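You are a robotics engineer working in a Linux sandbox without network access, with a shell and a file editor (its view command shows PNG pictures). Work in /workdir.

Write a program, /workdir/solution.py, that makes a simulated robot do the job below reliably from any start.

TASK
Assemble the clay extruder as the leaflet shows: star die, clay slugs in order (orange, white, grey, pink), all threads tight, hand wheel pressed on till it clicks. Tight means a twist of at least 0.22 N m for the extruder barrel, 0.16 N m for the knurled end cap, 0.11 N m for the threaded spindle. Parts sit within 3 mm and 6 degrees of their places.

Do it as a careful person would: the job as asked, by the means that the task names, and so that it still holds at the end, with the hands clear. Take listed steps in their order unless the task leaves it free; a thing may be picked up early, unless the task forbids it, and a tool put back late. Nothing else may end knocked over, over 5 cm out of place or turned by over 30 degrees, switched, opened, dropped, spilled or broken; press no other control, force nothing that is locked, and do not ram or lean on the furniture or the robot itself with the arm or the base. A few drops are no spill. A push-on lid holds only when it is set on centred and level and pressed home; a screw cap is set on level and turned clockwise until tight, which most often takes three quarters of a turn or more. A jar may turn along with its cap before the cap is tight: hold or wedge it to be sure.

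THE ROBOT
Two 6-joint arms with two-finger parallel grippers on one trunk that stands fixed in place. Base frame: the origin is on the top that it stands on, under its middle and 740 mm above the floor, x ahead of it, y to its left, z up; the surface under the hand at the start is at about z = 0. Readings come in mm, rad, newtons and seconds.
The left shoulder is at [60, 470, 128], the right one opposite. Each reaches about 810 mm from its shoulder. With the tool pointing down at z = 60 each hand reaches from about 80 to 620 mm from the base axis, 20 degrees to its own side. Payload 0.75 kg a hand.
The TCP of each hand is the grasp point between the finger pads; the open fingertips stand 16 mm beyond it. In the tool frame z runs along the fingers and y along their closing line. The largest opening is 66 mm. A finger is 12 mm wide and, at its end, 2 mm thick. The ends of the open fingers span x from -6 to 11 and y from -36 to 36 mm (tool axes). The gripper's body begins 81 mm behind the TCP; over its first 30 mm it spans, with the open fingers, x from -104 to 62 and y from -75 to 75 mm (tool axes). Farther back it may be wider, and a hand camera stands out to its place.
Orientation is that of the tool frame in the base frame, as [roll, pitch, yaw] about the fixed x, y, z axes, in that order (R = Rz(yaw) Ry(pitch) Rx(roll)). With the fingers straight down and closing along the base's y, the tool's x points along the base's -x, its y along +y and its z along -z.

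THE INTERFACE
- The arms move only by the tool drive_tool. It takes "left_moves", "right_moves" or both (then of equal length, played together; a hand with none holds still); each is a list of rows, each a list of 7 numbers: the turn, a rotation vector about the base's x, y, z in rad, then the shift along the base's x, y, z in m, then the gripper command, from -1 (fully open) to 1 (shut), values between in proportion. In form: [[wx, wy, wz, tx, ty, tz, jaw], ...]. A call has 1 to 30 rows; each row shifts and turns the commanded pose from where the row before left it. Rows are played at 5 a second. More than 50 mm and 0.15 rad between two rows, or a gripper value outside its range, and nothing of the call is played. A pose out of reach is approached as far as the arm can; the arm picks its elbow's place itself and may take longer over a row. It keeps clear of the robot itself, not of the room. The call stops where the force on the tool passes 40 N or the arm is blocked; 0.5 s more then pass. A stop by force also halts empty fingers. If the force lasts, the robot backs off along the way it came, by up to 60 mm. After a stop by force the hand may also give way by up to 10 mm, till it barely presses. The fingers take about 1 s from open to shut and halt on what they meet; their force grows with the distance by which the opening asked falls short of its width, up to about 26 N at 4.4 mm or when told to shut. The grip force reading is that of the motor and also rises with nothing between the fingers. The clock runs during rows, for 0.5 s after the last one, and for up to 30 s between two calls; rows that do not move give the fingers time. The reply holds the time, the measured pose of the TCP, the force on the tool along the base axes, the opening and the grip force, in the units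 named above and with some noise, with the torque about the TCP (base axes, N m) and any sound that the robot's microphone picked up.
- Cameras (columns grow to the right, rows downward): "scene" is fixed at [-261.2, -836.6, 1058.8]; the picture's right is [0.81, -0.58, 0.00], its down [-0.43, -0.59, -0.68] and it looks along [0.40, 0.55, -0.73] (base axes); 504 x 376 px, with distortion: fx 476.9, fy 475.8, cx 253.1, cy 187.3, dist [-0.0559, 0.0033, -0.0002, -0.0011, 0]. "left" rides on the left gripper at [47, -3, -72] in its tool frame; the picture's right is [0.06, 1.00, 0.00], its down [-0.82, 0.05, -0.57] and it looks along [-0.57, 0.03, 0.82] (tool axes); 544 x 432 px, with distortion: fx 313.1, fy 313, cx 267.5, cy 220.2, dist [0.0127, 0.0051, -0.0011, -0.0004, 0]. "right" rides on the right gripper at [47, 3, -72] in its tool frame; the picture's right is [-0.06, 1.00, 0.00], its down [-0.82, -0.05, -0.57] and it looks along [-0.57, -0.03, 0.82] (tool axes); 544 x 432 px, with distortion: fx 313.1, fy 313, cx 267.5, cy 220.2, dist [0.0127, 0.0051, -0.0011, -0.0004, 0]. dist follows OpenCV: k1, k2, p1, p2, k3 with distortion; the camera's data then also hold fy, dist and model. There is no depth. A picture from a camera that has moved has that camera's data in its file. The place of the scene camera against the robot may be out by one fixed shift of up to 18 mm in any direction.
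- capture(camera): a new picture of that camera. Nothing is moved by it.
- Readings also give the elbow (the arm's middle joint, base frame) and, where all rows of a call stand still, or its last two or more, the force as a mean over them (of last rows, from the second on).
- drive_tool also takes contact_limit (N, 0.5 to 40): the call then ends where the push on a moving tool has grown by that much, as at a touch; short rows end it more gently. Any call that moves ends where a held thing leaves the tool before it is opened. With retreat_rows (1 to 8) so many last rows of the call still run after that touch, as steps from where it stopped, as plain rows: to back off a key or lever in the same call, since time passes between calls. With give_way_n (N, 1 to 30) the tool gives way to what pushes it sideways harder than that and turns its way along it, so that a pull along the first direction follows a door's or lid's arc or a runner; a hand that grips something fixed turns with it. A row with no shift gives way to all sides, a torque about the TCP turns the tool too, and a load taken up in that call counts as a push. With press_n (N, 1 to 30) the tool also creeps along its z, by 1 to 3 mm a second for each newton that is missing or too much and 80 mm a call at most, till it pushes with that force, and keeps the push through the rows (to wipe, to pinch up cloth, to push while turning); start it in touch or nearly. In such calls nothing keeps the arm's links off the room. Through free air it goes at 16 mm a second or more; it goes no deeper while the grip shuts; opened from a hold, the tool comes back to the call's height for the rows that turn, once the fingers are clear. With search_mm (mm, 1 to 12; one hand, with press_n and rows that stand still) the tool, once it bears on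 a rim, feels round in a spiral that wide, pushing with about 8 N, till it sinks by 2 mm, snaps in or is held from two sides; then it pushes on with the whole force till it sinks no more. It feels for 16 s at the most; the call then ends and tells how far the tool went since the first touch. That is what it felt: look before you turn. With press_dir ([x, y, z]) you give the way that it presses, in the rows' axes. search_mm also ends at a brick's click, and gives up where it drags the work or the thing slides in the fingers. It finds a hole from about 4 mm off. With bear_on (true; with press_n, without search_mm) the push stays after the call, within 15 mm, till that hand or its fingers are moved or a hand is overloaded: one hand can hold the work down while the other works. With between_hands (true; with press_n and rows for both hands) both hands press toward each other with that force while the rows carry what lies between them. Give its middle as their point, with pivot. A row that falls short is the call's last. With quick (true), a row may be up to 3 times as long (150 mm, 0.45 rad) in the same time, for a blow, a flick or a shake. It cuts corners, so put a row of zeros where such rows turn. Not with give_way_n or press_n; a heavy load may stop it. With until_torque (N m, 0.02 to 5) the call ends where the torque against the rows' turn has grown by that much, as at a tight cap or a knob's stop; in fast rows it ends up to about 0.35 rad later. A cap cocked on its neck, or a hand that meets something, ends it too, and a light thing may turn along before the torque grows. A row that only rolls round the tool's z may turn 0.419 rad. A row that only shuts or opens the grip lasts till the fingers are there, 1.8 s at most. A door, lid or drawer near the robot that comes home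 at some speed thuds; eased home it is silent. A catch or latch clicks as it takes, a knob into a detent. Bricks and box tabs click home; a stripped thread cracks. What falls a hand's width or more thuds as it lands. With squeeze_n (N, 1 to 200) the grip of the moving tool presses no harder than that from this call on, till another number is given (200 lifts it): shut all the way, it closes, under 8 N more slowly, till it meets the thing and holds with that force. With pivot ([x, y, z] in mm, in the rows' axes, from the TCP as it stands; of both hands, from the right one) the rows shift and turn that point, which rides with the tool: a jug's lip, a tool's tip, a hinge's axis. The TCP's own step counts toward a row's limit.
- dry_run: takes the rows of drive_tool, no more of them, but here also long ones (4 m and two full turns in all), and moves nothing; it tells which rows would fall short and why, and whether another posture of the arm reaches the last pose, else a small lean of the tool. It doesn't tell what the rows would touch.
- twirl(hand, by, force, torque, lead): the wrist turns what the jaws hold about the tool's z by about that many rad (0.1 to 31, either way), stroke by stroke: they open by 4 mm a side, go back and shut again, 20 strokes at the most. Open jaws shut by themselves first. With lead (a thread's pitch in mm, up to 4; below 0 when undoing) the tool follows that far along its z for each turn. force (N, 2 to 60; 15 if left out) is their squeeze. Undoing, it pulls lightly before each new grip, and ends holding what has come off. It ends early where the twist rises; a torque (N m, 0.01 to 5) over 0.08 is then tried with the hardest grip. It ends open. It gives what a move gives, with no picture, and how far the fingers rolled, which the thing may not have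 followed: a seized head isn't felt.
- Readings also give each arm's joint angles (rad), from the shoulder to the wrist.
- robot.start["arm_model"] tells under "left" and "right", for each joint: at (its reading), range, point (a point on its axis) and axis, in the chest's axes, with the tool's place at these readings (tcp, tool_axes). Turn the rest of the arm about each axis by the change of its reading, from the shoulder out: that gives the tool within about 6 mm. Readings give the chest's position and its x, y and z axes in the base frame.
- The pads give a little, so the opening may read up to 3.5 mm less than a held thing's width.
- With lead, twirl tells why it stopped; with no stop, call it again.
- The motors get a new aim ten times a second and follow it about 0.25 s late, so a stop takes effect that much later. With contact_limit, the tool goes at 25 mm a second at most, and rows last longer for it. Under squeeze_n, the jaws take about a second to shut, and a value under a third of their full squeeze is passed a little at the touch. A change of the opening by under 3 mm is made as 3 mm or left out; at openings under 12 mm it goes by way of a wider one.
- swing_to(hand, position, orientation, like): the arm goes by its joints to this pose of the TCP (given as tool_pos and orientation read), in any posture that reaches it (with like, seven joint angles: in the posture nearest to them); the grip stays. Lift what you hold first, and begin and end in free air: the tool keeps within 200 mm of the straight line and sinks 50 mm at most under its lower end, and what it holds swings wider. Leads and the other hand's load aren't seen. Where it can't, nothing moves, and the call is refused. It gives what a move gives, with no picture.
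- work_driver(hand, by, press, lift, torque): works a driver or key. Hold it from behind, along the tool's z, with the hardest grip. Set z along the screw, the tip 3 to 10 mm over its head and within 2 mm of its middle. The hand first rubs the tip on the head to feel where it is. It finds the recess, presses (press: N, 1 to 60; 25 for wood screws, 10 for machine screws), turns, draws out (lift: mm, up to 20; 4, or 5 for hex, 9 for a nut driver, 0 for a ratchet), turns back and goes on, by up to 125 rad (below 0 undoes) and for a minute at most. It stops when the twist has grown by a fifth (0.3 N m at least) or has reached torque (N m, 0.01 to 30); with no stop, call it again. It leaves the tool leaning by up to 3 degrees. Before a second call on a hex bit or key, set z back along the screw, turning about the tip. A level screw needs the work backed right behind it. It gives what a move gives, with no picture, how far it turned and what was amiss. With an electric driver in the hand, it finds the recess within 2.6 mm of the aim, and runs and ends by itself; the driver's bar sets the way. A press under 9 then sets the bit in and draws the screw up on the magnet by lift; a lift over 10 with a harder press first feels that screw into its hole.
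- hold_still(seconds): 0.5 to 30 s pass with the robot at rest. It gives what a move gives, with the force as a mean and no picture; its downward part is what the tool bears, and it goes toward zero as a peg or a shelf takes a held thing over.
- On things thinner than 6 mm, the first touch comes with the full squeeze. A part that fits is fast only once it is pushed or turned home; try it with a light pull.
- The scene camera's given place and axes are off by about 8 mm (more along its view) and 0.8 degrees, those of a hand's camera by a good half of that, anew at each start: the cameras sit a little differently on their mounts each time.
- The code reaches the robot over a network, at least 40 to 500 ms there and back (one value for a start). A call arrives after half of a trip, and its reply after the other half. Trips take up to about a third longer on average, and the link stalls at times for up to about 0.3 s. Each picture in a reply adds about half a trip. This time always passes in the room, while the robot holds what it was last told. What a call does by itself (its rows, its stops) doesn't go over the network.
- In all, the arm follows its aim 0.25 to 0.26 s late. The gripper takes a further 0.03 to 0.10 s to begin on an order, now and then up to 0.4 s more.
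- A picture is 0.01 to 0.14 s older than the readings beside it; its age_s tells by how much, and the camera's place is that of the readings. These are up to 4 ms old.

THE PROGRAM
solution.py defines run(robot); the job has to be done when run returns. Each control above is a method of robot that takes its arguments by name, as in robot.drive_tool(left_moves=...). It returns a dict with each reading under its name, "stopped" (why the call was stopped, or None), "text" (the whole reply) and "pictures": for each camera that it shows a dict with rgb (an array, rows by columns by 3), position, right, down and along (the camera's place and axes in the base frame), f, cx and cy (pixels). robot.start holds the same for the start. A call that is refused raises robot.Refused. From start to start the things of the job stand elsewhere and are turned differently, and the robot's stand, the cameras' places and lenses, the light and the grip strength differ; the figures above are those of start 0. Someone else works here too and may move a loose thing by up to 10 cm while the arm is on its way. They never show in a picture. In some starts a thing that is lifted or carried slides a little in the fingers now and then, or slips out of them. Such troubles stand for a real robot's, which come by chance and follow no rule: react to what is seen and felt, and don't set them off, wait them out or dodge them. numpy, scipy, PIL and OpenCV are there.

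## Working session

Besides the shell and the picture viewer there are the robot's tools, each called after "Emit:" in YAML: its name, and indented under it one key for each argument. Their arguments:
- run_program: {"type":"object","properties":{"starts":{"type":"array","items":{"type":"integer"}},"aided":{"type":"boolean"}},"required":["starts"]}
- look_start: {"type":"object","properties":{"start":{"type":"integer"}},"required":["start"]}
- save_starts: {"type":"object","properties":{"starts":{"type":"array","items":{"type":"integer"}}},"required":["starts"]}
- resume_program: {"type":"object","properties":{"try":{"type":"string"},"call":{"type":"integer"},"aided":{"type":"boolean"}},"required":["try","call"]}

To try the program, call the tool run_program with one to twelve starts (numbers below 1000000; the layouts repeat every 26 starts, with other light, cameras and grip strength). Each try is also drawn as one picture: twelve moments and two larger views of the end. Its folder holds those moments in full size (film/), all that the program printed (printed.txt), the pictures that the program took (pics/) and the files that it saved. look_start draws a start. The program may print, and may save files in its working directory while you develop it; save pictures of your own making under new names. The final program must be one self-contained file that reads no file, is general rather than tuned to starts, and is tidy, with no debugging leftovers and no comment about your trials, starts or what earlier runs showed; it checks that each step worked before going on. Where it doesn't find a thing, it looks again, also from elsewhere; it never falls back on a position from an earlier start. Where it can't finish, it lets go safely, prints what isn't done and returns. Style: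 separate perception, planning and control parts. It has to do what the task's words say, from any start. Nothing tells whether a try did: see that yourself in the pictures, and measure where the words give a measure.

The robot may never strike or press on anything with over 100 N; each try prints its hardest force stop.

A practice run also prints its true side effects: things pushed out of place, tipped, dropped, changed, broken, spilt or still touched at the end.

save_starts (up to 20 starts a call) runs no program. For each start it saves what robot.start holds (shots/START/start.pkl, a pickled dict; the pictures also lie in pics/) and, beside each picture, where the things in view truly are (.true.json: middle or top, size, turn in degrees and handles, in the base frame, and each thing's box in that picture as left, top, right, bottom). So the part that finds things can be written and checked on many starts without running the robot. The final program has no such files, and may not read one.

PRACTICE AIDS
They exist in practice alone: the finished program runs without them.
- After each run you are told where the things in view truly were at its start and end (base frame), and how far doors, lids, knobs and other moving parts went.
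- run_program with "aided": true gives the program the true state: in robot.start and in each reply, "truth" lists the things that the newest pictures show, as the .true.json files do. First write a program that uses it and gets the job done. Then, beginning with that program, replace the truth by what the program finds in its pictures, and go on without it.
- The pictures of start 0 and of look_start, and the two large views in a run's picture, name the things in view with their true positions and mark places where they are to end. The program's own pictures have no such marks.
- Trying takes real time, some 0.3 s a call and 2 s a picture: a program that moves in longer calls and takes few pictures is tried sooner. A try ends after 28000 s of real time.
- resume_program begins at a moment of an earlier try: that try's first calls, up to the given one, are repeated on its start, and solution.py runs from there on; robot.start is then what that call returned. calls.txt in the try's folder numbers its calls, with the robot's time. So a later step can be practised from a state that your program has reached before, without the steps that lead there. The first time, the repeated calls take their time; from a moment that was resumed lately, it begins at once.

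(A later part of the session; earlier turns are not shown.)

Emit:
run_program:
  starts: [26,27,28,30,31,32,33,34,35,36,37,38]
  aided: true

```text
start 26: the program ran to its end; ended at 1150 s after 568 calls; force stops 0; side effects: none; picture: runs/045_start26/film.png
truly, at the start (base frame, mm): cast extruder stand middle [300.0, -147.0, 31.0], turned -98.0 degrees; six-sided die holder middle [240.0, 126.0, 27.0], turned -90.0 degrees; star die middle [141.0, 134.0, 9.0], turned 88.0 degrees; orange clay slug middle [144.0, -110.0, 13.0], turned -38.0 degrees; white clay slug middle [195.0, -402.0, 17.0], turned 18.0 degrees; grey clay slug middle [99.0, -22.0, 8.0], turned -73.0 degrees; pink clay slug middle [458.0, -50.0, 17.0], turned -152.0 degrees; extruder piston middle [281.0, -403.0, 18.0], turned 66.0 degrees; extruder barrel middle [342.0, 75.0, 26.0], turned 73.0 degrees; knurled end cap middle [437.0, -115.0, 21.0], turned -55.0 degrees; threaded spindle middle [397.0, -413.0, 20.0], turned -68.0 degrees; hand wheel middle [395.0, 279.0, 19.0], turned -14.0 degrees; extruder ware board middle [320.0, -34.0, 5.0], turned -90.0 degrees; spindle block middle [389.0, -305.0, 32.0], turned -90.0 degrees; clay extruder leaflet middle [594.0, -50.0, 133.0], turned -90.0 degrees; square die middle [240.0, 291.0, 14.0], turned -90.0 degrees
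truly, at the end (base frame, mm): cast extruder stand middle [300.0, -148.0, 31.0], turned -98.0 degrees; six-sided die holder middle [300.0, -148.0, 55.0], turned -100.0 degrees; extruder barrel middle [300.0, -148.0, 110.0], turned -35.0 degrees; knurled end cap middle [300.0, -148.0, 159.0], turned -47.0 degrees; threaded spindle middle [300.0, -148.0, 200.0], turned -24.0 degrees; hand wheel middle [300.0, -148.0, 252.0], turned -89.0 degrees; spindle block middle [387.0, -306.0, 32.0], turned -90.0 degrees; square die middle [240.0, 290.0, 14.0], turned -90.0 degrees; sealed red paint pot middle [616.0, -477.0, 31.0], turned -78.0 degrees; terracotta pinch bowl middle [616.0, 453.0, 26.0], turned -90.0 degrees; sealed green paint pot middle [641.0, -397.0, 31.0], turned -78.0 degrees
The extruder is assembled.

start 27: the program ran to its end; ended at 1362 s after 679 calls; force stops 0; side effects: none; picture: runs/045_start27/film.png
truly, at the start (base frame, mm): cast extruder stand middle [351.0, 0.0, 31.0], turned -90.0 degrees; six-sided die holder middle [291.0, 160.0, 27.0], turned -90.0 degrees; star die middle [219.0, 27.0, 14.0], turned 110.0 degrees; orange clay slug middle [113.0, 28.0, 8.0], turned -164.0 degrees; white clay slug middle [138.0, -38.0, 8.0], turned -15.0 degrees; grey clay slug middle [305.0, -112.0, 17.0], turned 60.0 degrees; pink clay slug middle [489.0, -102.0, 17.0], turned 38.0 degrees; extruder piston middle [328.0, -202.0, 18.0], turned -93.0 degrees; extruder barrel middle [385.0, 112.0, 26.0], turned -105.0 degrees; knurled end cap middle [365.0, -135.0, 21.0], turned -177.0 degrees; threaded spindle middle [374.0, -239.0, 20.0], turned -100.0 degrees; hand wheel middle [378.0, 294.0, 19.0], turned 16.0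 degrees; extruder ware board middle [371.0, 0.0, 5.0], turned -90.0 degrees; square die middle [291.0, 325.0, 14.0], turned -90.0 degrees; spindle block middle [441.0, -270.0, 32.0], turned -90.0 degrees; clay extruder leaflet middle [644.0, 0.0, 133.0], turned -90.0 degrees
truly, at the end (base frame, mm): cast extruder stand middle [283.0, -103.0, 31.0], turned -88.0 degrees; six-sided die holder middle [283.0, -103.0, 55.0], turned -90.0 degrees; extruder barrel middle [283.0, -103.0, 110.0], turned 158.0 degrees; knurled end cap middle [283.0, -103.0, 159.0], turned -158.0 degrees; threaded spindle middle [283.0, -103.0, 200.0], turned -12.0 degrees; hand wheel middle [283.0, -103.0, 252.0], turned -52.0 degrees; square die middle [290.0, 324.0, 14.0], turned -90.0 degrees; spindle block middle [439.0, -272.0, 32.0], turned -90.0 degrees; sealed red paint pot middle [666.0, -427.0, 31.0], turned -78.0 degrees; terracotta pinch bowl middle [666.0, 503.0, 26.0], turned -90.0 degrees
Trouble with 'screw the spindle tight': no free way was found for the hand
The extruder is assembled.

start 28: the program ran to its end; ended at 2029 s after 1079 calls; force stops 0; side effects: none; picture: runs/045_start28/film.png
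truly, at the start (base frame, mm): cast extruder stand middle [442.0, -42.0, 31.0], turned 91.0 degrees; six-sided die holder middle [291.0, 160.0, 27.0], turned -90.0 degrees; star die middle [307.0, -50.0, 14.0], turned -28.0 degrees; orange clay slug middle [128.0, 4.0, 8.0], turned 129.0 degrees; white clay slug middle [242.0, -374.0, 17.0], turned 95.0 degrees; grey clay slug middle [125.0, -255.0, 8.0], turned -117.0 degrees; pink clay slug middle [373.0, -193.0, 17.0], turned 6.0 degrees; extruder piston middle [341.0, -240.0, 18.0], turned -90.0 degrees; extruder barrel middle [385.0, 195.0, 26.0], turned -31.0 degrees; knurled end cap middle [474.0, -170.0, 21.0], turned -115.0 degrees; threaded spindle middle [386.0, -322.0, 20.0], turned 82.0 degrees; hand wheel middle [371.0, 277.0, 19.0], turned -156.0 degrees; extruder ware board middle [371.0, 0.0, 5.0], turned -90.0 degrees; spindle block middle [441.0, -270.0, 32.0], turned -90.0 degrees; clay extruder leaflet middle [644.0, 0.0, 133.0], turned -90.0 degrees; square die middle [291.0, 325.0, 14.0], turned -90.0 degrees
truly, at the end (base frame, mm): cast extruder stand middle [275.0, -99.0, 31.0], turned 82.0 degrees; six-sided die holder middle [275.0, -99.0, 55.0], turned -100.0 degrees; extruder barrel middle [275.0, -99.0, 110.0], turned -92.0 degrees; knurled end cap middle [275.0, -99.0, 159.0], turned -108.0 degrees; threaded spindle middle [275.0, -99.0, 200.0], turned -12.0 degrees; hand wheel middle [275.0, -99.0, 252.0], turned 144.0 degrees; square die middle [290.0, 325.0, 14.0], turned -90.0 degrees; spindle block middle [437.0, -272.0, 32.0], turned -90.0 degrees
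Trouble with 'seat the die holder': the holder has stuck above its seat
Trouble with 'put the piston in': the piston sticks in the mouth of the barrel
Trouble with 'put the piston in': the piston sticks in the mouth of the barrel
Trouble with 'put the piston in': the piston sticks in the mouth of the barrel
The extruder is assembled.

start 30: the program ran to its end; ended at 1392 s after 640 calls; force stops 0; side effects: none; picture: runs/045_start30/film.png
truly, at the start (base frame, mm): cast extruder stand middle [292.0, -84.0, 31.0], turned -69.0 degrees; six-sided die holder middle [83.0, -43.0, 18.0], turned -9.0 degrees; star die middle [165.0, 240.0, 14.0], turned -169.0 degrees; orange clay slug middle [174.0, -126.0, 17.0], turned 127.0 degrees; white clay slug middle [259.0, -235.0, 17.0], turned -174.0 degrees; grey clay slug middle [240.0, -412.0, 17.0], turned -76.0 degrees; pink clay slug middle [447.0, -128.0, 17.0], turned 2.0 degrees; extruder piston middle [291.0, -290.0, 18.0], turned -90.0 degrees; extruder barrel middle [398.0, 95.0, 26.0], turned -70.0 degrees; knurled end cap middle [418.0, -68.0, 21.0], turned -24.0 degrees; threaded spindle middle [310.0, -429.0, 20.0], turned -93.0 degrees; hand wheel middle [344.0, 270.0, 19.0], turned 144.0 degrees; extruder ware board middle [321.0, -50.0, 5.0], turned -90.0 degrees; spindle block middle [391.0, -320.0, 32.0], turned -90.0 degrees; square die middle [241.0, 275.0, 14.0], turned -90.0 degrees; clay extruder leaflet middle [594.0, -50.0, 133.0], turned -90.0 degrees
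truly, at the end (base frame, mm): cast extruder stand middle [272.0, -116.0, 31.0], turned -64.0 degrees; six-sided die holder middle [272.0, -116.0, 55.0], turned -65.0 degrees; extruder barrel middle [272.0, -116.0, 110.0], turned -132.0 degrees; knurled end cap middle [272.0, -116.0, 159.0], turned -14.0 degrees; threaded spindle middle [272.0, -116.0, 200.0], turned 119.0 degrees; hand wheel middle [272.0, -116.0, 252.0], turned 84.0 degrees; spindle block middle [389.0, -322.0, 32.0], turned -90.0 degrees; square die middle [241.0, 275.0, 14.0], turned -90.0 degrees; terracotta pinch bowl middle [616.0, 453.0, 26.0], turned -90.0 degrees; sealed red paint pot middle [616.0, -477.0, 31.0], turned -78.0 degrees
The extruder is assembled.

start 31: the program ran to its end; ended at 1324 s after 640 calls; force stops 0; side effects: none; picture: runs/045_start31/film.png
truly, at the start (base frame, mm): cast extruder stand middle [351.0, -50.0, 31.0], turned -90.0 degrees; six-sided die holder middle [291.0, 110.0, 27.0], turned -90.0 degrees; star die middle [233.0, 102.0, 14.0], turned 100.0 degrees; orange clay slug middle [159.0, -120.0, 8.0], turned 34.0 degrees; white clay slug middle [233.0, -178.0, 17.0], turned 13.0 degrees; grey clay slug middle [261.0, -247.0, 17.0], turned -54.0 degrees; pink clay slug middle [476.0, -40.0, 17.0], turned -57.0 degrees; extruder piston middle [336.0, -250.0, 18.0], turned 142.0 degrees; extruder barrel middle [440.0, 57.0, 26.0], turned -155.0 degrees; knurled end cap middle [406.0, -167.0, 21.0], turned -46.0 degrees; threaded spindle middle [528.0, -297.0, 14.0], turned 40.0 degrees; hand wheel middle [484.0, 231.0, 19.0], turned -153.0 degrees; extruder ware board middle [371.0, -50.0, 5.0], turned -90.0 degrees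; square die middle [291.0, 275.0, 14.0], turned -90.0 degrees; spindle block middle [441.0, -320.0, 32.0], turned -90.0 degrees; clay extruder leaflet middle [644.0, -50.0, 133.0], turned -90.0 degrees
truly, at the end (base frame, mm): cast extruder stand middle [332.0, -146.0, 31.0], turned -90.0 degrees; six-sided die holder middle [332.0, -146.0, 55.0], turned -152.0 degrees; extruder barrel middle [332.0, -146.0, 110.0], turned -114.0 degrees; knurled end cap middle [332.0, -146.0, 159.0], turned -41.0 degrees; threaded spindle middle [332.0, -146.0, 200.0], turned -32.0 degrees; hand wheel middle [332.0, -146.0, 252.0], turned 119.0 degrees; spindle block middle [438.0, -323.0, 32.0], turned -89.0 degrees; square die middle [291.0, 274.0, 14.0], turned -90.0 degrees; sealed red paint pot middle [666.0, -477.0, 31.0], turned -78.0 degrees; terracotta pinch bowl middle [666.0, 453.0, 26.0], turned -90.0 degrees
The extruder is assembled.

start 32: the program ran to its end; ended at 1697 s after 736 calls; force stops 0; side effects: none; picture: runs/045_start32/film.png
truly, at the start (base frame, mm): cast extruder stand middle [384.0, -4.0, 31.0], turned -11.0 degrees; six-sided die holder middle [291.0, 160.0, 27.0], turned -90.0 degrees; star die middle [245.0, 311.0, 14.0], turned 179.0 degrees; orange clay slug middle [325.0, -363.0, 17.0], turned 116.0 degrees; white clay slug middle [244.0, -221.0, 17.0], turned -128.0 degrees; grey clay slug middle [148.0, -31.0, 8.0], turned 121.0 degrees; pink clay slug middle [501.0, -91.0, 17.0], turned -34.0 degrees; extruder piston middle [329.0, -212.0, 18.0], turned -15.0 degrees; extruder barrel middle [505.0, 43.0, 26.0], turned -32.0 degrees; knurled end cap middle [409.0, -164.0, 21.0], turned -15.0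 degrees; threaded spindle middle [440.0, -376.0, 20.0], turned -26.0 degrees; hand wheel middle [365.0, 282.0, 19.0], turned 21.0 degrees; extruder ware board middle [371.0, 0.0, 5.0], turned -90.0 degrees; clay extruder leaflet middle [644.0, 0.0, 133.0], turned -90.0 degrees; spindle block middle [441.0, -270.0, 32.0], turned -90.0 degrees; square die middle [291.0, 325.0, 14.0], turned -90.0 degrees
truly, at the end (base frame, mm): cast extruder stand middle [281.0, -113.0, 31.0], turned -12.0 degrees; six-sided die holder middle [281.0, -113.0, 55.0], turned -133.0 degrees; extruder barrel middle [281.0, -113.0, 110.0], turned -170.0 degrees; knurled end cap middle [281.0, -113.0, 159.0], turned 5.0 degrees; threaded spindle middle [281.0, -113.0, 200.0], turned 3.0 degrees; hand wheel middle [281.0, -113.0, 252.0], turned -38.0 degrees; square die middle [290.0, 324.0, 14.0], turned -90.0 degrees; spindle block middle [439.0, -272.0, 32.0], turned -90.0 degrees; terracotta pinch bowl middle [666.0, 503.0, 26.0], turned -90.0 degrees; sealed red paint pot middle [666.0, -427.0, 31.0], turned -78.0 degrees
Trouble with 'screw the barrel tight': the barrel slipped out of the right hand
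Trouble with 'screw the barrel tight': the barrel slipped out of the right hand
The extruder is assembled.

start 33: the program ran to its end; ended at 1398 s after 594 calls; force stops 0; side effects: none; picture: runs/045_start33/film.png
truly, at the start (base frame, mm): cast extruder stand middle [351.0, 0.0, 31.0], turned -90.0 degrees; six-sided die holder middle [291.0, 160.0, 27.0], turned -90.0 degrees; star die middle [202.0, 274.0, 12.0], turned 112.0 degrees; orange clay slug middle [188.0, -48.0, 13.0], turned -87.0 degrees; white clay slug middle [298.0, -176.0, 17.0], turned -107.0 degrees; grey clay slug middle [146.0, -125.0, 8.0], turned 125.0 degrees; pink clay slug middle [495.0, 60.0, 17.0], turned 142.0 degrees; extruder piston middle [351.0, -326.0, 18.0], turned -176.0 degrees; extruder barrel middle [478.0, -36.0, 26.0], turned -148.0 degrees; knurled end cap middle [472.0, -153.0, 21.0], turned -18.0 degrees; threaded spindle middle [535.0, -264.0, 16.0], turned 18.0 degrees; hand wheel middle [439.0, 334.0, 19.0], turned -96.0 degrees; extruder ware board middle [371.0, 0.0, 5.0], turned -90.0 degrees; spindle block middle [441.0, -270.0, 32.0], turned -90.0 degrees; square die middle [291.0, 325.0, 14.0], turned -90.0 degrees; clay extruder leaflet middle [644.0, 0.0, 133.0], turned -90.0 degrees
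truly, at the end (base frame, mm): cast extruder stand middle [299.0, -155.0, 31.0], turned -91.0 degrees; six-sided die holder middle [299.0, -155.0, 55.0], turned -154.0 degrees; orange clay slug middle [163.0, -19.0, 13.0], turned -45.0 degrees; white clay slug middle [287.0, -302.0, 17.0], turned -127.0 degrees; grey clay slug middle [146.0, -125.0, 8.0], turned 125.0 degrees; pink clay slug middle [494.0, 59.0, 17.0], turned 142.0 degrees; extruder piston middle [351.0, -327.0, 18.0], turned -176.0 degrees; extruder barrel middle [299.0, -155.0, 110.0], turned -164.0 degrees; knurled end cap middle [472.0, -154.0, 21.0], turned -18.0 degrees; hand wheel middle [438.0, 333.0, 19.0], turned -96.0 degrees; extruder ware board middle [370.0, -1.0, 5.0], turned -90.0 degrees; spindle block middle [441.0, -271.0, 32.0], turned -90.0 degrees; square die middle [290.0, 324.0, 14.0], turned -90.0 degrees; sealed red paint pot middle [666.0, -427.0, 31.0], turned -78.0 degrees
Trouble with 'screw the barrel tight': the barrel slipped out of the right hand
Trouble with 'put the orange slug in': the orange slug could not be taken squarely
Trouble with 'put the orange slug in': the left arm cannot reach [153. -40.  91.]
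Trouble with 'put the orange slug in': the left arm cannot reach [153. -40.  91.]
Trouble with 'put the orange slug in': the left arm cannot reach [153. -41.  91.]
Trouble with 'put the orange slug in': the left arm cannot reach [152. -41.  91.]
Trouble with 'put the orange slug in': the left arm cannot reach [152. -41.  91.]
Trouble with 'put the orange slug in': the left arm cannot reach [153. -41.  91.]
Trouble with 'put the orange slug in': the left arm cannot reach [152. -41.  91.]
Trouble with taking the hands clear: the left arm cannot reach [152. -41.  91.]
Trouble with taking the hands clear: the left arm cannot reach [153. -41.  90.]
Not done: put the orange slug in; put the white slug in; put the grey slug in; put the pink slug in; put the piston in; screw the cap tight; screw the spindle tight; press the hand wheel on

start 34: the program ran to its end; ended at 7354 s after 3437 calls; force stops 0; side effects: none; picture: runs/045_start34/film.png
truly, at the start (base frame, mm): cast extruder stand middle [301.0, 0.0, 31.0], turned -90.0 degrees; six-sided die holder middle [83.0, 88.0, 18.0], turned 31.0 degrees; star die middle [166.0, 85.0, 14.0], turned -100.0 degrees; orange clay slug middle [149.0, -241.0, 14.0], turned 1.0 degrees; white clay slug middle [178.0, -347.0, 17.0], turned 163.0 degrees; grey clay slug middle [255.0, -207.0, 17.0], turned 151.0 degrees; pink clay slug middle [404.0, -50.0, 17.0], turned -57.0 degrees; extruder piston middle [279.0, -345.0, 18.0], turned -133.0 degrees; extruder barrel middle [404.0, 56.0, 26.0], turned 165.0 degrees; knurled end cap middle [312.0, -199.0, 21.0], turned 98.0 degrees; threaded spindle middle [319.0, -285.0, 20.0], turned 116.0 degrees; hand wheel middle [373.0, 328.0, 19.0], turned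 -25.0 degrees; extruder ware board middle [321.0, 0.0, 5.0], turned -90.0 degrees; spindle block middle [391.0, -270.0, 32.0], turned -90.0 degrees; clay extruder leaflet middle [594.0, 0.0, 133.0], turned -90.0 degrees; square die middle [241.0, 325.0, 14.0], turned -90.0 degrees
truly, at the end (base frame, mm): cast extruder stand middle [225.0, -94.0, 31.0], turned -90.0 degrees; six-sided die holder middle [225.0, -94.0, 55.0], turned 30.0 degrees; star die middle [225.0, -93.0, 59.0], turned 28.0 degrees; orange clay slug middle [145.0, -241.0, 13.0], turned 0.0 degrees; white clay slug middle [177.0, -349.0, 17.0], turned 163.0 degrees; grey clay slug middle [254.0, -209.0, 17.0], turned 151.0 degrees; pink clay slug middle [403.0, -52.0, 17.0], turned -57.0 degrees; extruder piston middle [278.0, -347.0, 18.0], turned -133.0 degrees; extruder barrel middle [395.0, -141.0, 57.0], turned -30.0 degrees; knurled end cap middle [311.0, -201.0, 21.0], turned 98.0 degrees; threaded spindle middle [319.0, -287.0, 20.0], turned 99.0 degrees; hand wheel middle [372.0, 326.0, 19.0], turned -25.0 degrees; square die middle [240.0, 323.0, 14.0], turned -90.0 degrees; spindle block middle [390.0, -272.0, 32.0], turned -90.0 degrees; sealed red paint pot middle [616.0, -427.0, 31.0], turned -78.0 degrees; terracotta pinch bowl middle [616.0, 503.0, 26.0], turned -90.0 degrees
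Trouble with 'screw the barrel tight': the thread of the barrel does not catch
Trouble with 'screw the barrel tight': the thread of the barrel does not catch
Trouble with 'screw the barrel tight': the thread of the barrel does not catch
Trouble with 'screw the barrel tight': the thread of the barrel does not catch
Trouble with 'screw the barrel tight': the barrel slipped out of the right hand
Trouble with 'screw the barrel tight': the thread of the barrel does not catch
Trouble with 'screw the barrel tight': the thread of the barrel does not catch
Trouble with 'screw the barrel tight': the thread of the barrel does not catch
Not done: screw the barrel tight; put the orange slug in; put the white slug in; put the grey slug in; put the pink slug in; put the piston in; screw the cap tight; screw the spindle tight; press the hand wheel on

start 35: the program ran to its end; ended at 1180 s after 557 calls; force stops 0; side effects: none; picture: runs/045_start35/film.png
truly, at the start (base frame, mm): cast extruder stand middle [301.0, 0.0, 31.0], turned -90.0 degrees; six-sided die holder middle [241.0, 160.0, 27.0], turned -90.0 degrees; star die middle [191.0, 222.0, 14.0], turned 146.0 degrees; orange clay slug middle [118.0, -206.0, 8.0], turned -11.0 degrees; white clay slug middle [214.0, -141.0, 17.0], turned -158.0 degrees; grey clay slug middle [197.0, -365.0, 17.0], turned 50.0 degrees; pink clay slug middle [291.0, -160.0, 17.0], turned -90.0 degrees; extruder piston middle [297.0, -346.0, 18.0], turned -111.0 degrees; extruder barrel middle [429.0, -23.0, 26.0], turned -172.0 degrees; knurled end cap middle [424.0, -112.0, 21.0], turned 123.0 degrees; threaded spindle middle [362.0, -374.0, 20.0], turned -156.0 degrees; hand wheel middle [453.0, 295.0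, 19.0], turned -167.0 degrees; extruder ware board middle [321.0, 0.0, 5.0], turned -90.0 degrees; spindle block middle [391.0, -270.0, 32.0], turned -90.0 degrees; sealed red paint pot middle [616.0, -427.0, 31.0], turned -78.0 degrees; sealed green paint pot middle [641.0, -347.0, 31.0], turned -78.0 degrees
truly, at the end (base frame, mm): cast extruder stand middle [320.0, -137.0, 31.0], turned -85.0 degrees; six-sided die holder middle [320.0, -137.0, 55.0], turned -147.0 degrees; extruder barrel middle [320.0, -137.0, 110.0], turned -121.0 degrees; knurled end cap middle [320.0, -137.0, 159.0], turned 130.0 degrees; threaded spindle middle [320.0, -137.0, 200.0], turned -28.0 degrees; hand wheel middle [320.0, -137.0, 252.0], turned 117.0 degrees; square die middle [241.0, 324.0, 14.0], turned -90.0 degrees; spindle block middle [388.0, -273.0, 32.0], turned -87.0 degrees; sealed red paint pot middle [616.0, -427.0, 31.0], turned -78.0 degrees; sealed green paint pot middle [641.0, -347.0, 31.0], turned -78.0 degrees
The extruder is assembled.

start 36: the program ran to its end; ended at 1757 s after 898 calls; force stops 0; side effects: none; picture: runs/045_start36/film.png
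truly, at the start (base frame, mm): cast extruder stand middle [351.0, 0.0, 31.0], turned -90.0 degrees; six-sided die holder middle [291.0, 160.0, 27.0], turned -90.0 degrees; star die middle [244.0, 239.0, 14.0], turned -124.0 degrees; orange clay slug middle [298.0, 104.0, 17.0], turned -145.0 degrees; grey clay slug middle [198.0, -104.0, 13.0], turned -115.0 degrees; pink clay slug middle [382.0, 177.0, 17.0], turned 17.0 degrees; extruder piston middle [359.0, -230.0, 18.0], turned -63.0 degrees; extruder barrel middle [465.0, 18.0, 26.0], turned 103.0 degrees; knurled end cap middle [486.0, -75.0, 21.0], turned 43.0 degrees; threaded spindle middle [533.0, -277.0, 16.0], turned 59.0 degrees; hand wheel middle [454.0, 295.0, 19.0], turned -99.0 degrees; extruder ware board middle [371.0, 0.0, 5.0], turned -90.0 degrees; square die middle [291.0, 325.0, 14.0], turned -90.0 degrees; spindle block middle [441.0, -270.0, 32.0], turned -90.0 degrees; clay extruder leaflet middle [644.0, 0.0, 133.0], turned -90.0 degrees
truly, at the end (base frame, mm): cast extruder stand middle [280.0, -133.0, 31.0], turned -90.0 degrees; six-sided die holder middle [280.0, -133.0, 55.0], turned -91.0 degrees; extruder barrel middle [280.0, -133.0, 110.0], turned 57.0 degrees; knurled end cap middle [280.0, -133.0, 159.0], turned 53.0 degrees; hand wheel middle [280.0, -133.0, 252.0], turned -169.0 degrees; square die middle [290.0, 323.0, 14.0], turned -90.0 degrees; spindle block middle [438.0, -273.0, 32.0], turned -90.0 degrees; sealed red paint pot middle [666.0, -427.0, 31.0], turned -78.0 degrees; terracotta pinch bowl middle [666.0, 503.0, 26.0], turned -90.0 degrees
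Trouble with 'put the star die in': the star die does not go into the holder
Trouble with 'put the pink slug in': the pink slug is not in the barrel
The extruder is assembled.

start 37: the program ran to its end; ended at 1340 s after 649 calls; force stops 0; side effects: none; picture: runs/045_start37/film.png
truly, at the start (base frame, mm): cast extruder stand middle [345.0, 63.0, 31.0], turned 0.0 degrees; six-sided die holder middle [291.0, 160.0, 27.0], turned -90.0 degrees; star die middle [216.0, 66.0, 14.0], turned 172.0 degrees; orange clay slug middle [275.0, -274.0, 17.0], turned -27.0 degrees; white clay slug middle [320.0, -159.0, 17.0], turned 124.0 degrees; grey clay slug middle [199.0, 17.0, 14.0], turned -29.0 degrees; pink clay slug middle [471.0, -183.0, 17.0], turned -27.0 degrees; extruder piston middle [346.0, -340.0, 18.0], turned 117.0 degrees; extruder barrel middle [469.0, -16.0, 26.0], turned -176.0 degrees; knurled end cap middle [473.0, -107.0, 21.0], turned 101.0 degrees; threaded spindle middle [450.0, -353.0, 20.0], turned -34.0 degrees; hand wheel middle [406.0, 337.0, 19.0], turned -126.0 degrees; extruder ware board middle [371.0, 0.0, 5.0], turned -90.0 degrees; spindle block middle [441.0, -270.0, 32.0], turned -90.0 degrees; clay extruder leaflet middle [644.0, 0.0, 133.0], turned -90.0 degrees
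truly, at the end (base frame, mm): cast extruder stand middle [299.0, -156.0, 31.0], turned 17.0 degrees; six-sided die holder middle [299.0, -156.0, 55.0], turned -105.0 degrees; extruder barrel middle [299.0, -156.0, 110.0], turned 148.0 degrees; knurled end cap middle [299.0, -156.0, 159.0], turned 123.0 degrees; hand wheel middle [299.0, -156.0, 252.0], turned 163.0 degrees; square die middle [290.0, 323.0, 14.0], turned -90.0 degrees; spindle block middle [439.0, -274.0, 32.0], turned -90.0 degrees; sealed red paint pot middle [666.0, -427.0, 31.0], turned -78.0 degrees; terracotta pinch bowl middle [666.0, 503.0, 26.0], turned -90.0 degrees
The extruder is assembled.

start 38: the program ran to its end; ended at 1384 s after 659 calls; force stops 0; side effects: none; picture: runs/045_start38/film.png
truly, at the start (base frame, mm): cast extruder stand middle [374.0, 8.0, 31.0], turned 30.0 degrees; six-sided die holder middle [150.0, 159.0, 18.0], turned 39.0 degrees; star die middle [138.0, -20.0, 5.0], turned -66.0 degrees; orange clay slug middle [219.0, -316.0, 17.0], turned 22.0 degrees; white clay slug middle [320.0, -278.0, 17.0], turned 172.0 degrees; grey clay slug middle [285.0, -122.0, 17.0], turned -148.0 degrees; pink clay slug middle [433.0, -151.0, 17.0], turned 153.0 degrees; extruder piston middle [332.0, -211.0, 18.0], turned -19.0 degrees; extruder barrel middle [507.0, 80.0, 26.0], turned -154.0 degrees; knurled end cap middle [480.0, 179.0, 21.0], turned 6.0 degrees; threaded spindle middle [390.0, -363.0, 20.0], turned -54.0 degrees; hand wheel middle [394.0, 277.0, 19.0], turned 28.0 degrees; extruder ware board middle [371.0, 0.0, 5.0], turned -90.0 degrees; spindle block middle [441.0, -270.0, 32.0], turned -90.0 degrees; clay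 extruder leaflet middle [650.0, -23.0, 133.0], turned -90.0 degrees
truly, at the end (base frame, mm): cast extruder stand middle [314.0, -122.0, 31.0], turned 29.0 degrees; six-sided die holder middle [314.0, -122.0, 55.0], turned 27.0 degrees; extruder barrel middle [314.0, -122.0, 110.0], turned -31.0 degrees; knurled end cap middle [314.0, -122.0, 159.0], turned -58.0 degrees; threaded spindle middle [314.0, -122.0, 200.0], turned -9.0 degrees; hand wheel middle [314.0, -122.0, 252.0], turned -30.0 degrees; square die middle [290.0, 323.0, 14.0], turned -90.0 degrees; spindle block middle [440.0, -274.0, 32.0], turned -87.0 degrees; sealed red paint pot middle [666.0, -427.0, 31.0], turned -78.0 degrees; terracotta pinch bowl middle [666.0, 503.0, 26.0], turned -90.0 degrees
The extruder is assembled.
```

```bash
cd /workdir/runs/045_start34; grep -v "^    " log.txt | awk '/DONE seat/{f=1} f' | grep "die in by\|peek\|in tube\|rests\|gauge\|stroke\|TURN\|twists\|TROUBLE" | sed 's/tool \[[^]]*\] tilt//' | cut -c1-170 | head -44
```

```text
  die in by 2.8769500796245353  1.2 yaw -119.5 F [-0.37, 0.45, 2.28] M [0.07, 0.02, 0.06] op 33.4
  peek star die T[224, -93, 59] y-122 t0 [54, 63]
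  in tube star die [-2.  0.  3.] 0.87
  rests -0.03278254119121016  0.4 yaw -120.1 F [-0.19, 0.24, 4.6] M [-0.01, 0.1, 0.04] op 32.6
  gauge barrel [0.8  0.8  0.08] was 1.5 0.69 T[225, -93, 111] y45 t180 [63, 158]
  stroke 4.989476491004899 False  0.2 yaw 104.1 F [-1.3, -0.9, 2.6] M [0.04, 0.06, 0.07] op 32.9
  gauge barrel [ 2.15 -0.53 -0.19] was 0.0 0.70 T[226, -93, 111] y120 t180 [63, 158]
  stroke 4.982856943303936 False  0.8 yaw 104.3 F [0.2, -0.4, 0.3] M [0.12, -0.03, 0.02] op 33.9
  gauge barrel [ 1.02 -0.09 -0.02] was 0.0 0.72 T[225, -93, 111] y-164 t180 [63, 158]
  stroke 4.9688978851768315 False  0.6 yaw 104.4 F [-0.3, -0.1, 0.6] M [0.12, -0.03, 0.04] op 32.9
TURN OVER barrel T[224, -93, 111] y-89 t179 [63, 159]
  rests -0.2205873070127069  0.3 yaw -120.0 F [-0.22, -0.09, 5.53] M [-0.05, 0.02, 0.02] op 32.6
  gauge barrel [ 0.82  0.72 -0.31] was 1.3 0.71 T[225, -93, 111] y43 t180 [63, 158]
  stroke 4.983746018303958 False  0.6 yaw 104.5 F [-0.2, 0.0, 2.9] M [0.09, -0.02, 0.04] op 33.0
  gauge barrel [-0.03 -0.37 -0.05] was 0.0 0.72 T[224, -94, 111] y120 t180 [63, 158]
  stroke 4.97919071401084 False  0.6 yaw 104.7 F [-0.1, 0.9, 2.5] M [-0.02, 0.06, 0.04] op 33.9
  gauge barrel [ 0.46 -0.25 -0.19] was 0.0 0.73 T[225, -94, 111] y-167 t180 [63, 158]
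  stroke 4.984805622367087 False  0.2 yaw 104.7 F [0.5, -1.4, 3.3] M [0.0, -0.05, 0.06] op 32.8
TURN OVER barrel T[223, -94, 111] y-91 t179 [63, 159]
  rests -0.14528210232808192  0.3 yaw -119.2 F [0.11, 0.65, 4.87] M [-0.04, 0.02, -0.01] op 32.6
  gauge barrel [ 1.33  1.23 -0.02] was 1.4 0.69 T[225, -92, 111] y44 t180 [63, 158]
  stroke 4.97709264172459 False  0.5 yaw 104.7 F [-0.7, -0.7, 0.7] M [0.1, -0.05, -0.01] op 32.9
  gauge barrel [ 0.78 -0.86 -0.09] was 0.0 0.73 T[225, -94, 111] y120 t180 [63, 158]
  stroke 4.970457484971236 False  0.7 yaw 104.6 F [0.9, 1.0, 0.4] M [-0.03, 0.0, 0.05] op 33.9
  gauge barrel [ 0.38 -0.7  -0.13] was 0.0 0.71 T[225, -94, 111] y-165 t180 [63, 158]
  stroke 4.980479565763182 False  0.2 yaw 104.2 F [0.7, 0.0, 2.4] M [0.08, 0.02, 0.04] op 32.9
TURN OVER barrel T[225, -95, 111] y-90 t179 [63, 159]
TROUBLE screw the barrel tight the thread of the barrel does not catch 
  rests 0.1504375574422454  0.5 yaw -119.6 F [-0.37, 0.18, 4.76] M [-0.03, 0.13, 0.01] op 32.6
  gauge barrel [ 2.12  0.35 -1.68] was 1.7 0.71 T[226, -93, 111] y45 t180 [63, 158]
  stroke 4.984263106934886 False  0.3 yaw 104.5 F [-0.4, -2.6, 3.0] M [-0.11, 0.07, 0.06] op 32.8
  gauge barrel [ 1.61 -0.93 -1.57] was 0.0 0.69 T[225, -94, 111] y120 t180 [63, 158]
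  stroke 4.983965431200104 False  0.3 yaw 104.3 F [-0.6, -1.0, 1.7] M [0.11, -0.01, 0.08] op 33.9
  gauge barrel [ 1.45  0.35 -1.59] was 0.0 0.72 T[225, -93, 111] y-166 t180 [63, 158]
  stroke 4.984561716580856 False  0.6 yaw 104.5 F [-0.5, -1.0, 2.9] M [-0.04, 0.09, 0.05] op 32.9
TURN OVER barrel T[225, -95, 111] y-91 t179 [63, 158]
  rests -1.3563400113045105  0.1 yaw -119.7 F [-0.42, 0.42, 4.81] M [-0.02, 0.08, -0.03] op 32.6
  gauge barrel [ 0.61 -0.32 -1.72] was 0.1 0.71 T[225, -94, 111] y45 t180 [63, 158]
  stroke 4.978786169525282 False  0.6 yaw 104.3 F [-0.5, -0.6, 1.5] M [0.1, 0.02, 0.08] op 32.9
  gauge barrel [ 1.18 -0.44 -1.67] was 0.0 0.70 T[225, -94, 111] y120 t180 [63, 158]
  stroke 4.983537085702075 False  0.6 yaw 104.7 F [0.3, 1.0, 5.3] M [-0.07, 0.06, 0.05] op 33.9
  gauge barrel [ 0.17  0.15 -1.71] was 0.0 0.73 T[224, -93, 111] y-165 t180 [63, 158]
  stroke 4.9762200160968035 False  0.8 yaw 104.6 F [0.0, 2.4, 3.3] M [0.02, 0.1, 0.01] op 32.9
TURN OVER barrel T[223, -92, 111] y-91 t178 [63, 159]
```

```bash
cd /workdir/dev && wc -l src/* && python3 sm.py 045 2>&1 | head -80
```

```text
   184 src/10_geometry.py
    80 src/20_robot.py
    73 src/30_things.py
   228 src/40_views.py
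   107 src/45_fit.py
   331 src/50_find.py
    54 src/55_measure.py
   424 src/60_plan.py
   163 src/70_arm.py
   262 src/80_job.py
   353 src/90_assembly.py
  2259 total
045_start26 done 13 t 1144.9 relay 8 setdown 8 push 0 flip 0 surv 0 near 0 tw 0.41 0.38 0.26 tube 1/.91 -5/.78 -3/.74 -2/.74 -1/.71 -1/.76 wheel 
045_start27 done 13 t 1356.8 relay 9 setdown 10 push 1 flip 1 surv 0 near 1 tw 0.36 0.36 0.27 tube 4/.92 -5/.78 -1/.76 0/.68 1/.66 1/.73 wheel 
      SLID barrel
      TROUBLE screw the spindle tight no free way was found for the hand
045_start28 done 13 t 2023.9 relay 5 setdown 6 push 1 flip 0 surv 6 near 1 tw 0.37 0.35 0.22 tube 1/.97 -5/.86 -3/.86 -2/.82 -2/.80 20/.21 16/.21 20/.23 20/.21 20/.23 17/.23 16/.22 18/.21 19/.20 17/.23 17/.23 18/.23 18/.24 18/.21 19/.21 13/.23 -3/.73 wheel 
      TROUBLE seat the die holder the holder has stuck above its seat
      NUDGE piston 29.8 T[275, -100, 160] y-65 t17 [145, 174]
      NUDGE piston 26.7 T[276, -98, 159] y-65 t18 [145, 174]
      NUDGE piston 29.4 T[275, -101, 160] y-65 t17 [146, 174]
      NUDGE piston 29.1 T[273, -99, 160] y-65 t17 [145, 174]
      NUDGE piston 28.5 T[275, -100, 160] y-65 t17 [146, 174]
      TROUBLE put the piston in the piston sticks in the mouth of the barrel
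      NUDGE piston 29.4 T[275, -98, 159] y-65 t18 [145, 174]
      NUDGE piston 27.9 T[275, -98, 159] y-65 t18 [145, 174]
      NUDGE piston 29.4 T[275, -98, 159] y-65 t18 [145, 174]
      NUDGE piston 29.1 T[275, -98, 159] y-65 t18 [145, 174]
      NUDGE piston 28.5 T[275, -98, 159] y-65 t18 [145, 174]
      TROUBLE put the piston in the piston sticks in the mouth of the barrel
      NUDGE piston 29.1 T[275, -98, 159] y-65 t18 [145, 173]
      NUDGE piston 27.9 T[276, -99, 159] y-65 t17 [145, 173]
      NUDGE piston 29.1 T[276, -98, 159] y-65 t16 [145, 173]
      NUDGE piston 28.8 T[275, -98, 159] y-65 t16 [145, 173]
      NUDGE piston 28.8 T[275, -99, 159] y-65 t15 [145, 173]
      TROUBLE put the piston in the piston sticks in the mouth of the barrel
      NUDGE piston 27.3 T[275, -99, 156] y-67 t6 [146, 167]
045_start30 done 13 t 1386.3 relay 8 setdown 9 push 1 flip 1 surv 0 near 3 tw 0.50 0.42 0.26 tube 1/.94 -5/.85 -2/.85 -2/.82 0/.82 -3/.75 wheel 
045_start31 done 13 t 1318.8 relay 11 setdown 10 push 1 flip 1 surv 0 near 2 tw 0.36 0.45 0.22 tube 1/.96 -4/.81 -3/.85 -2/.80 -1/.77 -1/.75 wheel 
      #315 HEARD thud
045_start32 done 13 t 1691.0 relay 10 setdown 10 push 1 flip 0 surv 2 near 2 tw 0.42 0.40 0.28 tube 2/.94 -5/.83 -2/.85 -1/.80 -1/.80 -2/.75 wheel 
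      TROUBLE screw the barrel tight the barrel slipped out of the right hand
      TROUBLE screw the barrel tight the barrel slipped out of the right hand
045_start33 done 5 t 1073.7 relay 20 setdown 20 push 1 flip 2 surv 0 near 3 tw 0.39 tube 1/.97 wheel 
      SLID star die
      TROUBLE screw the barrel tight the barrel slipped out of the right hand
      TROUBLE put the orange slug in the orange slug could not be taken squarely
      TROUBLE put the orange slug in the left arm cannot reach [153. -40.  91.]
      TROUBLE put the orange slug in the left arm cannot reach [153. -40.  91.]
      TROUBLE put the orange slug in the left arm cannot reach [153. -41.  91.]
      TROUBLE put the orange slug in the left arm cannot reach [152. -41.  91.]
      TROUBLE put the orange slug in the left arm cannot reach [152. -41.  91.]
      TROUBLE put the orange slug in the left arm cannot reach [153. -41.  91.]
      TROUBLE put the orange slug in the left arm cannot reach [152. -41.  91.]
   => Not done: put the orange slug in; put the white slug in; put the grey slug in; put the pink slug in; put the p
045_start34 done 4 t 259.6 relay 44 setdown 24 push 1 flip 22 surv 42 near 43 tw 0.05 tube 3/.87 wheel 
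      TROUBLE screw the barrel tight the thread of the barrel does not catch
      TROUBLE screw the barrel tight the thread of the barrel does not catch
      TROUBLE screw the barrel tight the thread of the barrel does not catch
      TROUBLE screw the barrel tight the thread of the barrel does not catch
      TROUBLE screw the barrel tight the barrel slipped out of the right hand
      TROUBLE screw the barrel tight the thread of the barrel does not catch
      TROUBLE screw the barrel tight the thread of the barrel does not catch
      TROUBLE screw the barrel tight the thread of the barrel does not catch
   => Not done: screw the barrel tight; put the orange slug in; put the white slug in; put the grey slug in; put the
045_start35 done 13 t 1174.8 relay 7 setdown 6 push 1 flip 0 surv 0 near 2 tw 0.36 0.37 0.30 tube 1/.89 -3/.89 -1/.87 -1/.83 0/.82 -2/.70 wheel 
045_start36 done 13 t 1752.0 relay 10 setdown 11 push 1 flip 0 surv 4 near 3 tw 0.45 0.39 0.24 tube 2/.93 -3/.84 -2/.86 -2/.82 -17/.80 -2/.74 -2/.76 wheel 
      TROUBLE put the star die in the star die does not go into the holder
      NUDGE pink slug 0 T[170, 2, 8] y-10 t0 [0, 16]
      TROUBLE put the pink slug in the pink slug is not in the barrel
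045_start37 done 13 t 1335.1 relay 10 setdown 10 push 1 flip 1 surv 0 near 2 tw 0.38 0.39 0.33 tube 3/.90 -3/.77 -3/.76 -1/.74 0/.70 0/.78 wheel 
      #307 HEARD thud
045_start38 done 13 t 1379.3 relay 7 setdown 9 push 1 flip 0 surv 0 near 1 tw 0.39 0.37 0.28 tube 1/.91 -2/.87 -1/.85 -1/.77 6/.74 18/.20 20/.19 18/.20 -2/.77 wheel 
      #249 HEARD thud
      SLID pink slug
      NUDGE piston 29.6 T[314, -122, 159] y87 t16 [146, 173]
      NUDGE piston 27.8 T[316, -122, 159] y87 t16 [145, 173]
      NUDGE piston 29.6 T[314, -122, 160] y87 t15 [146, 173]
```

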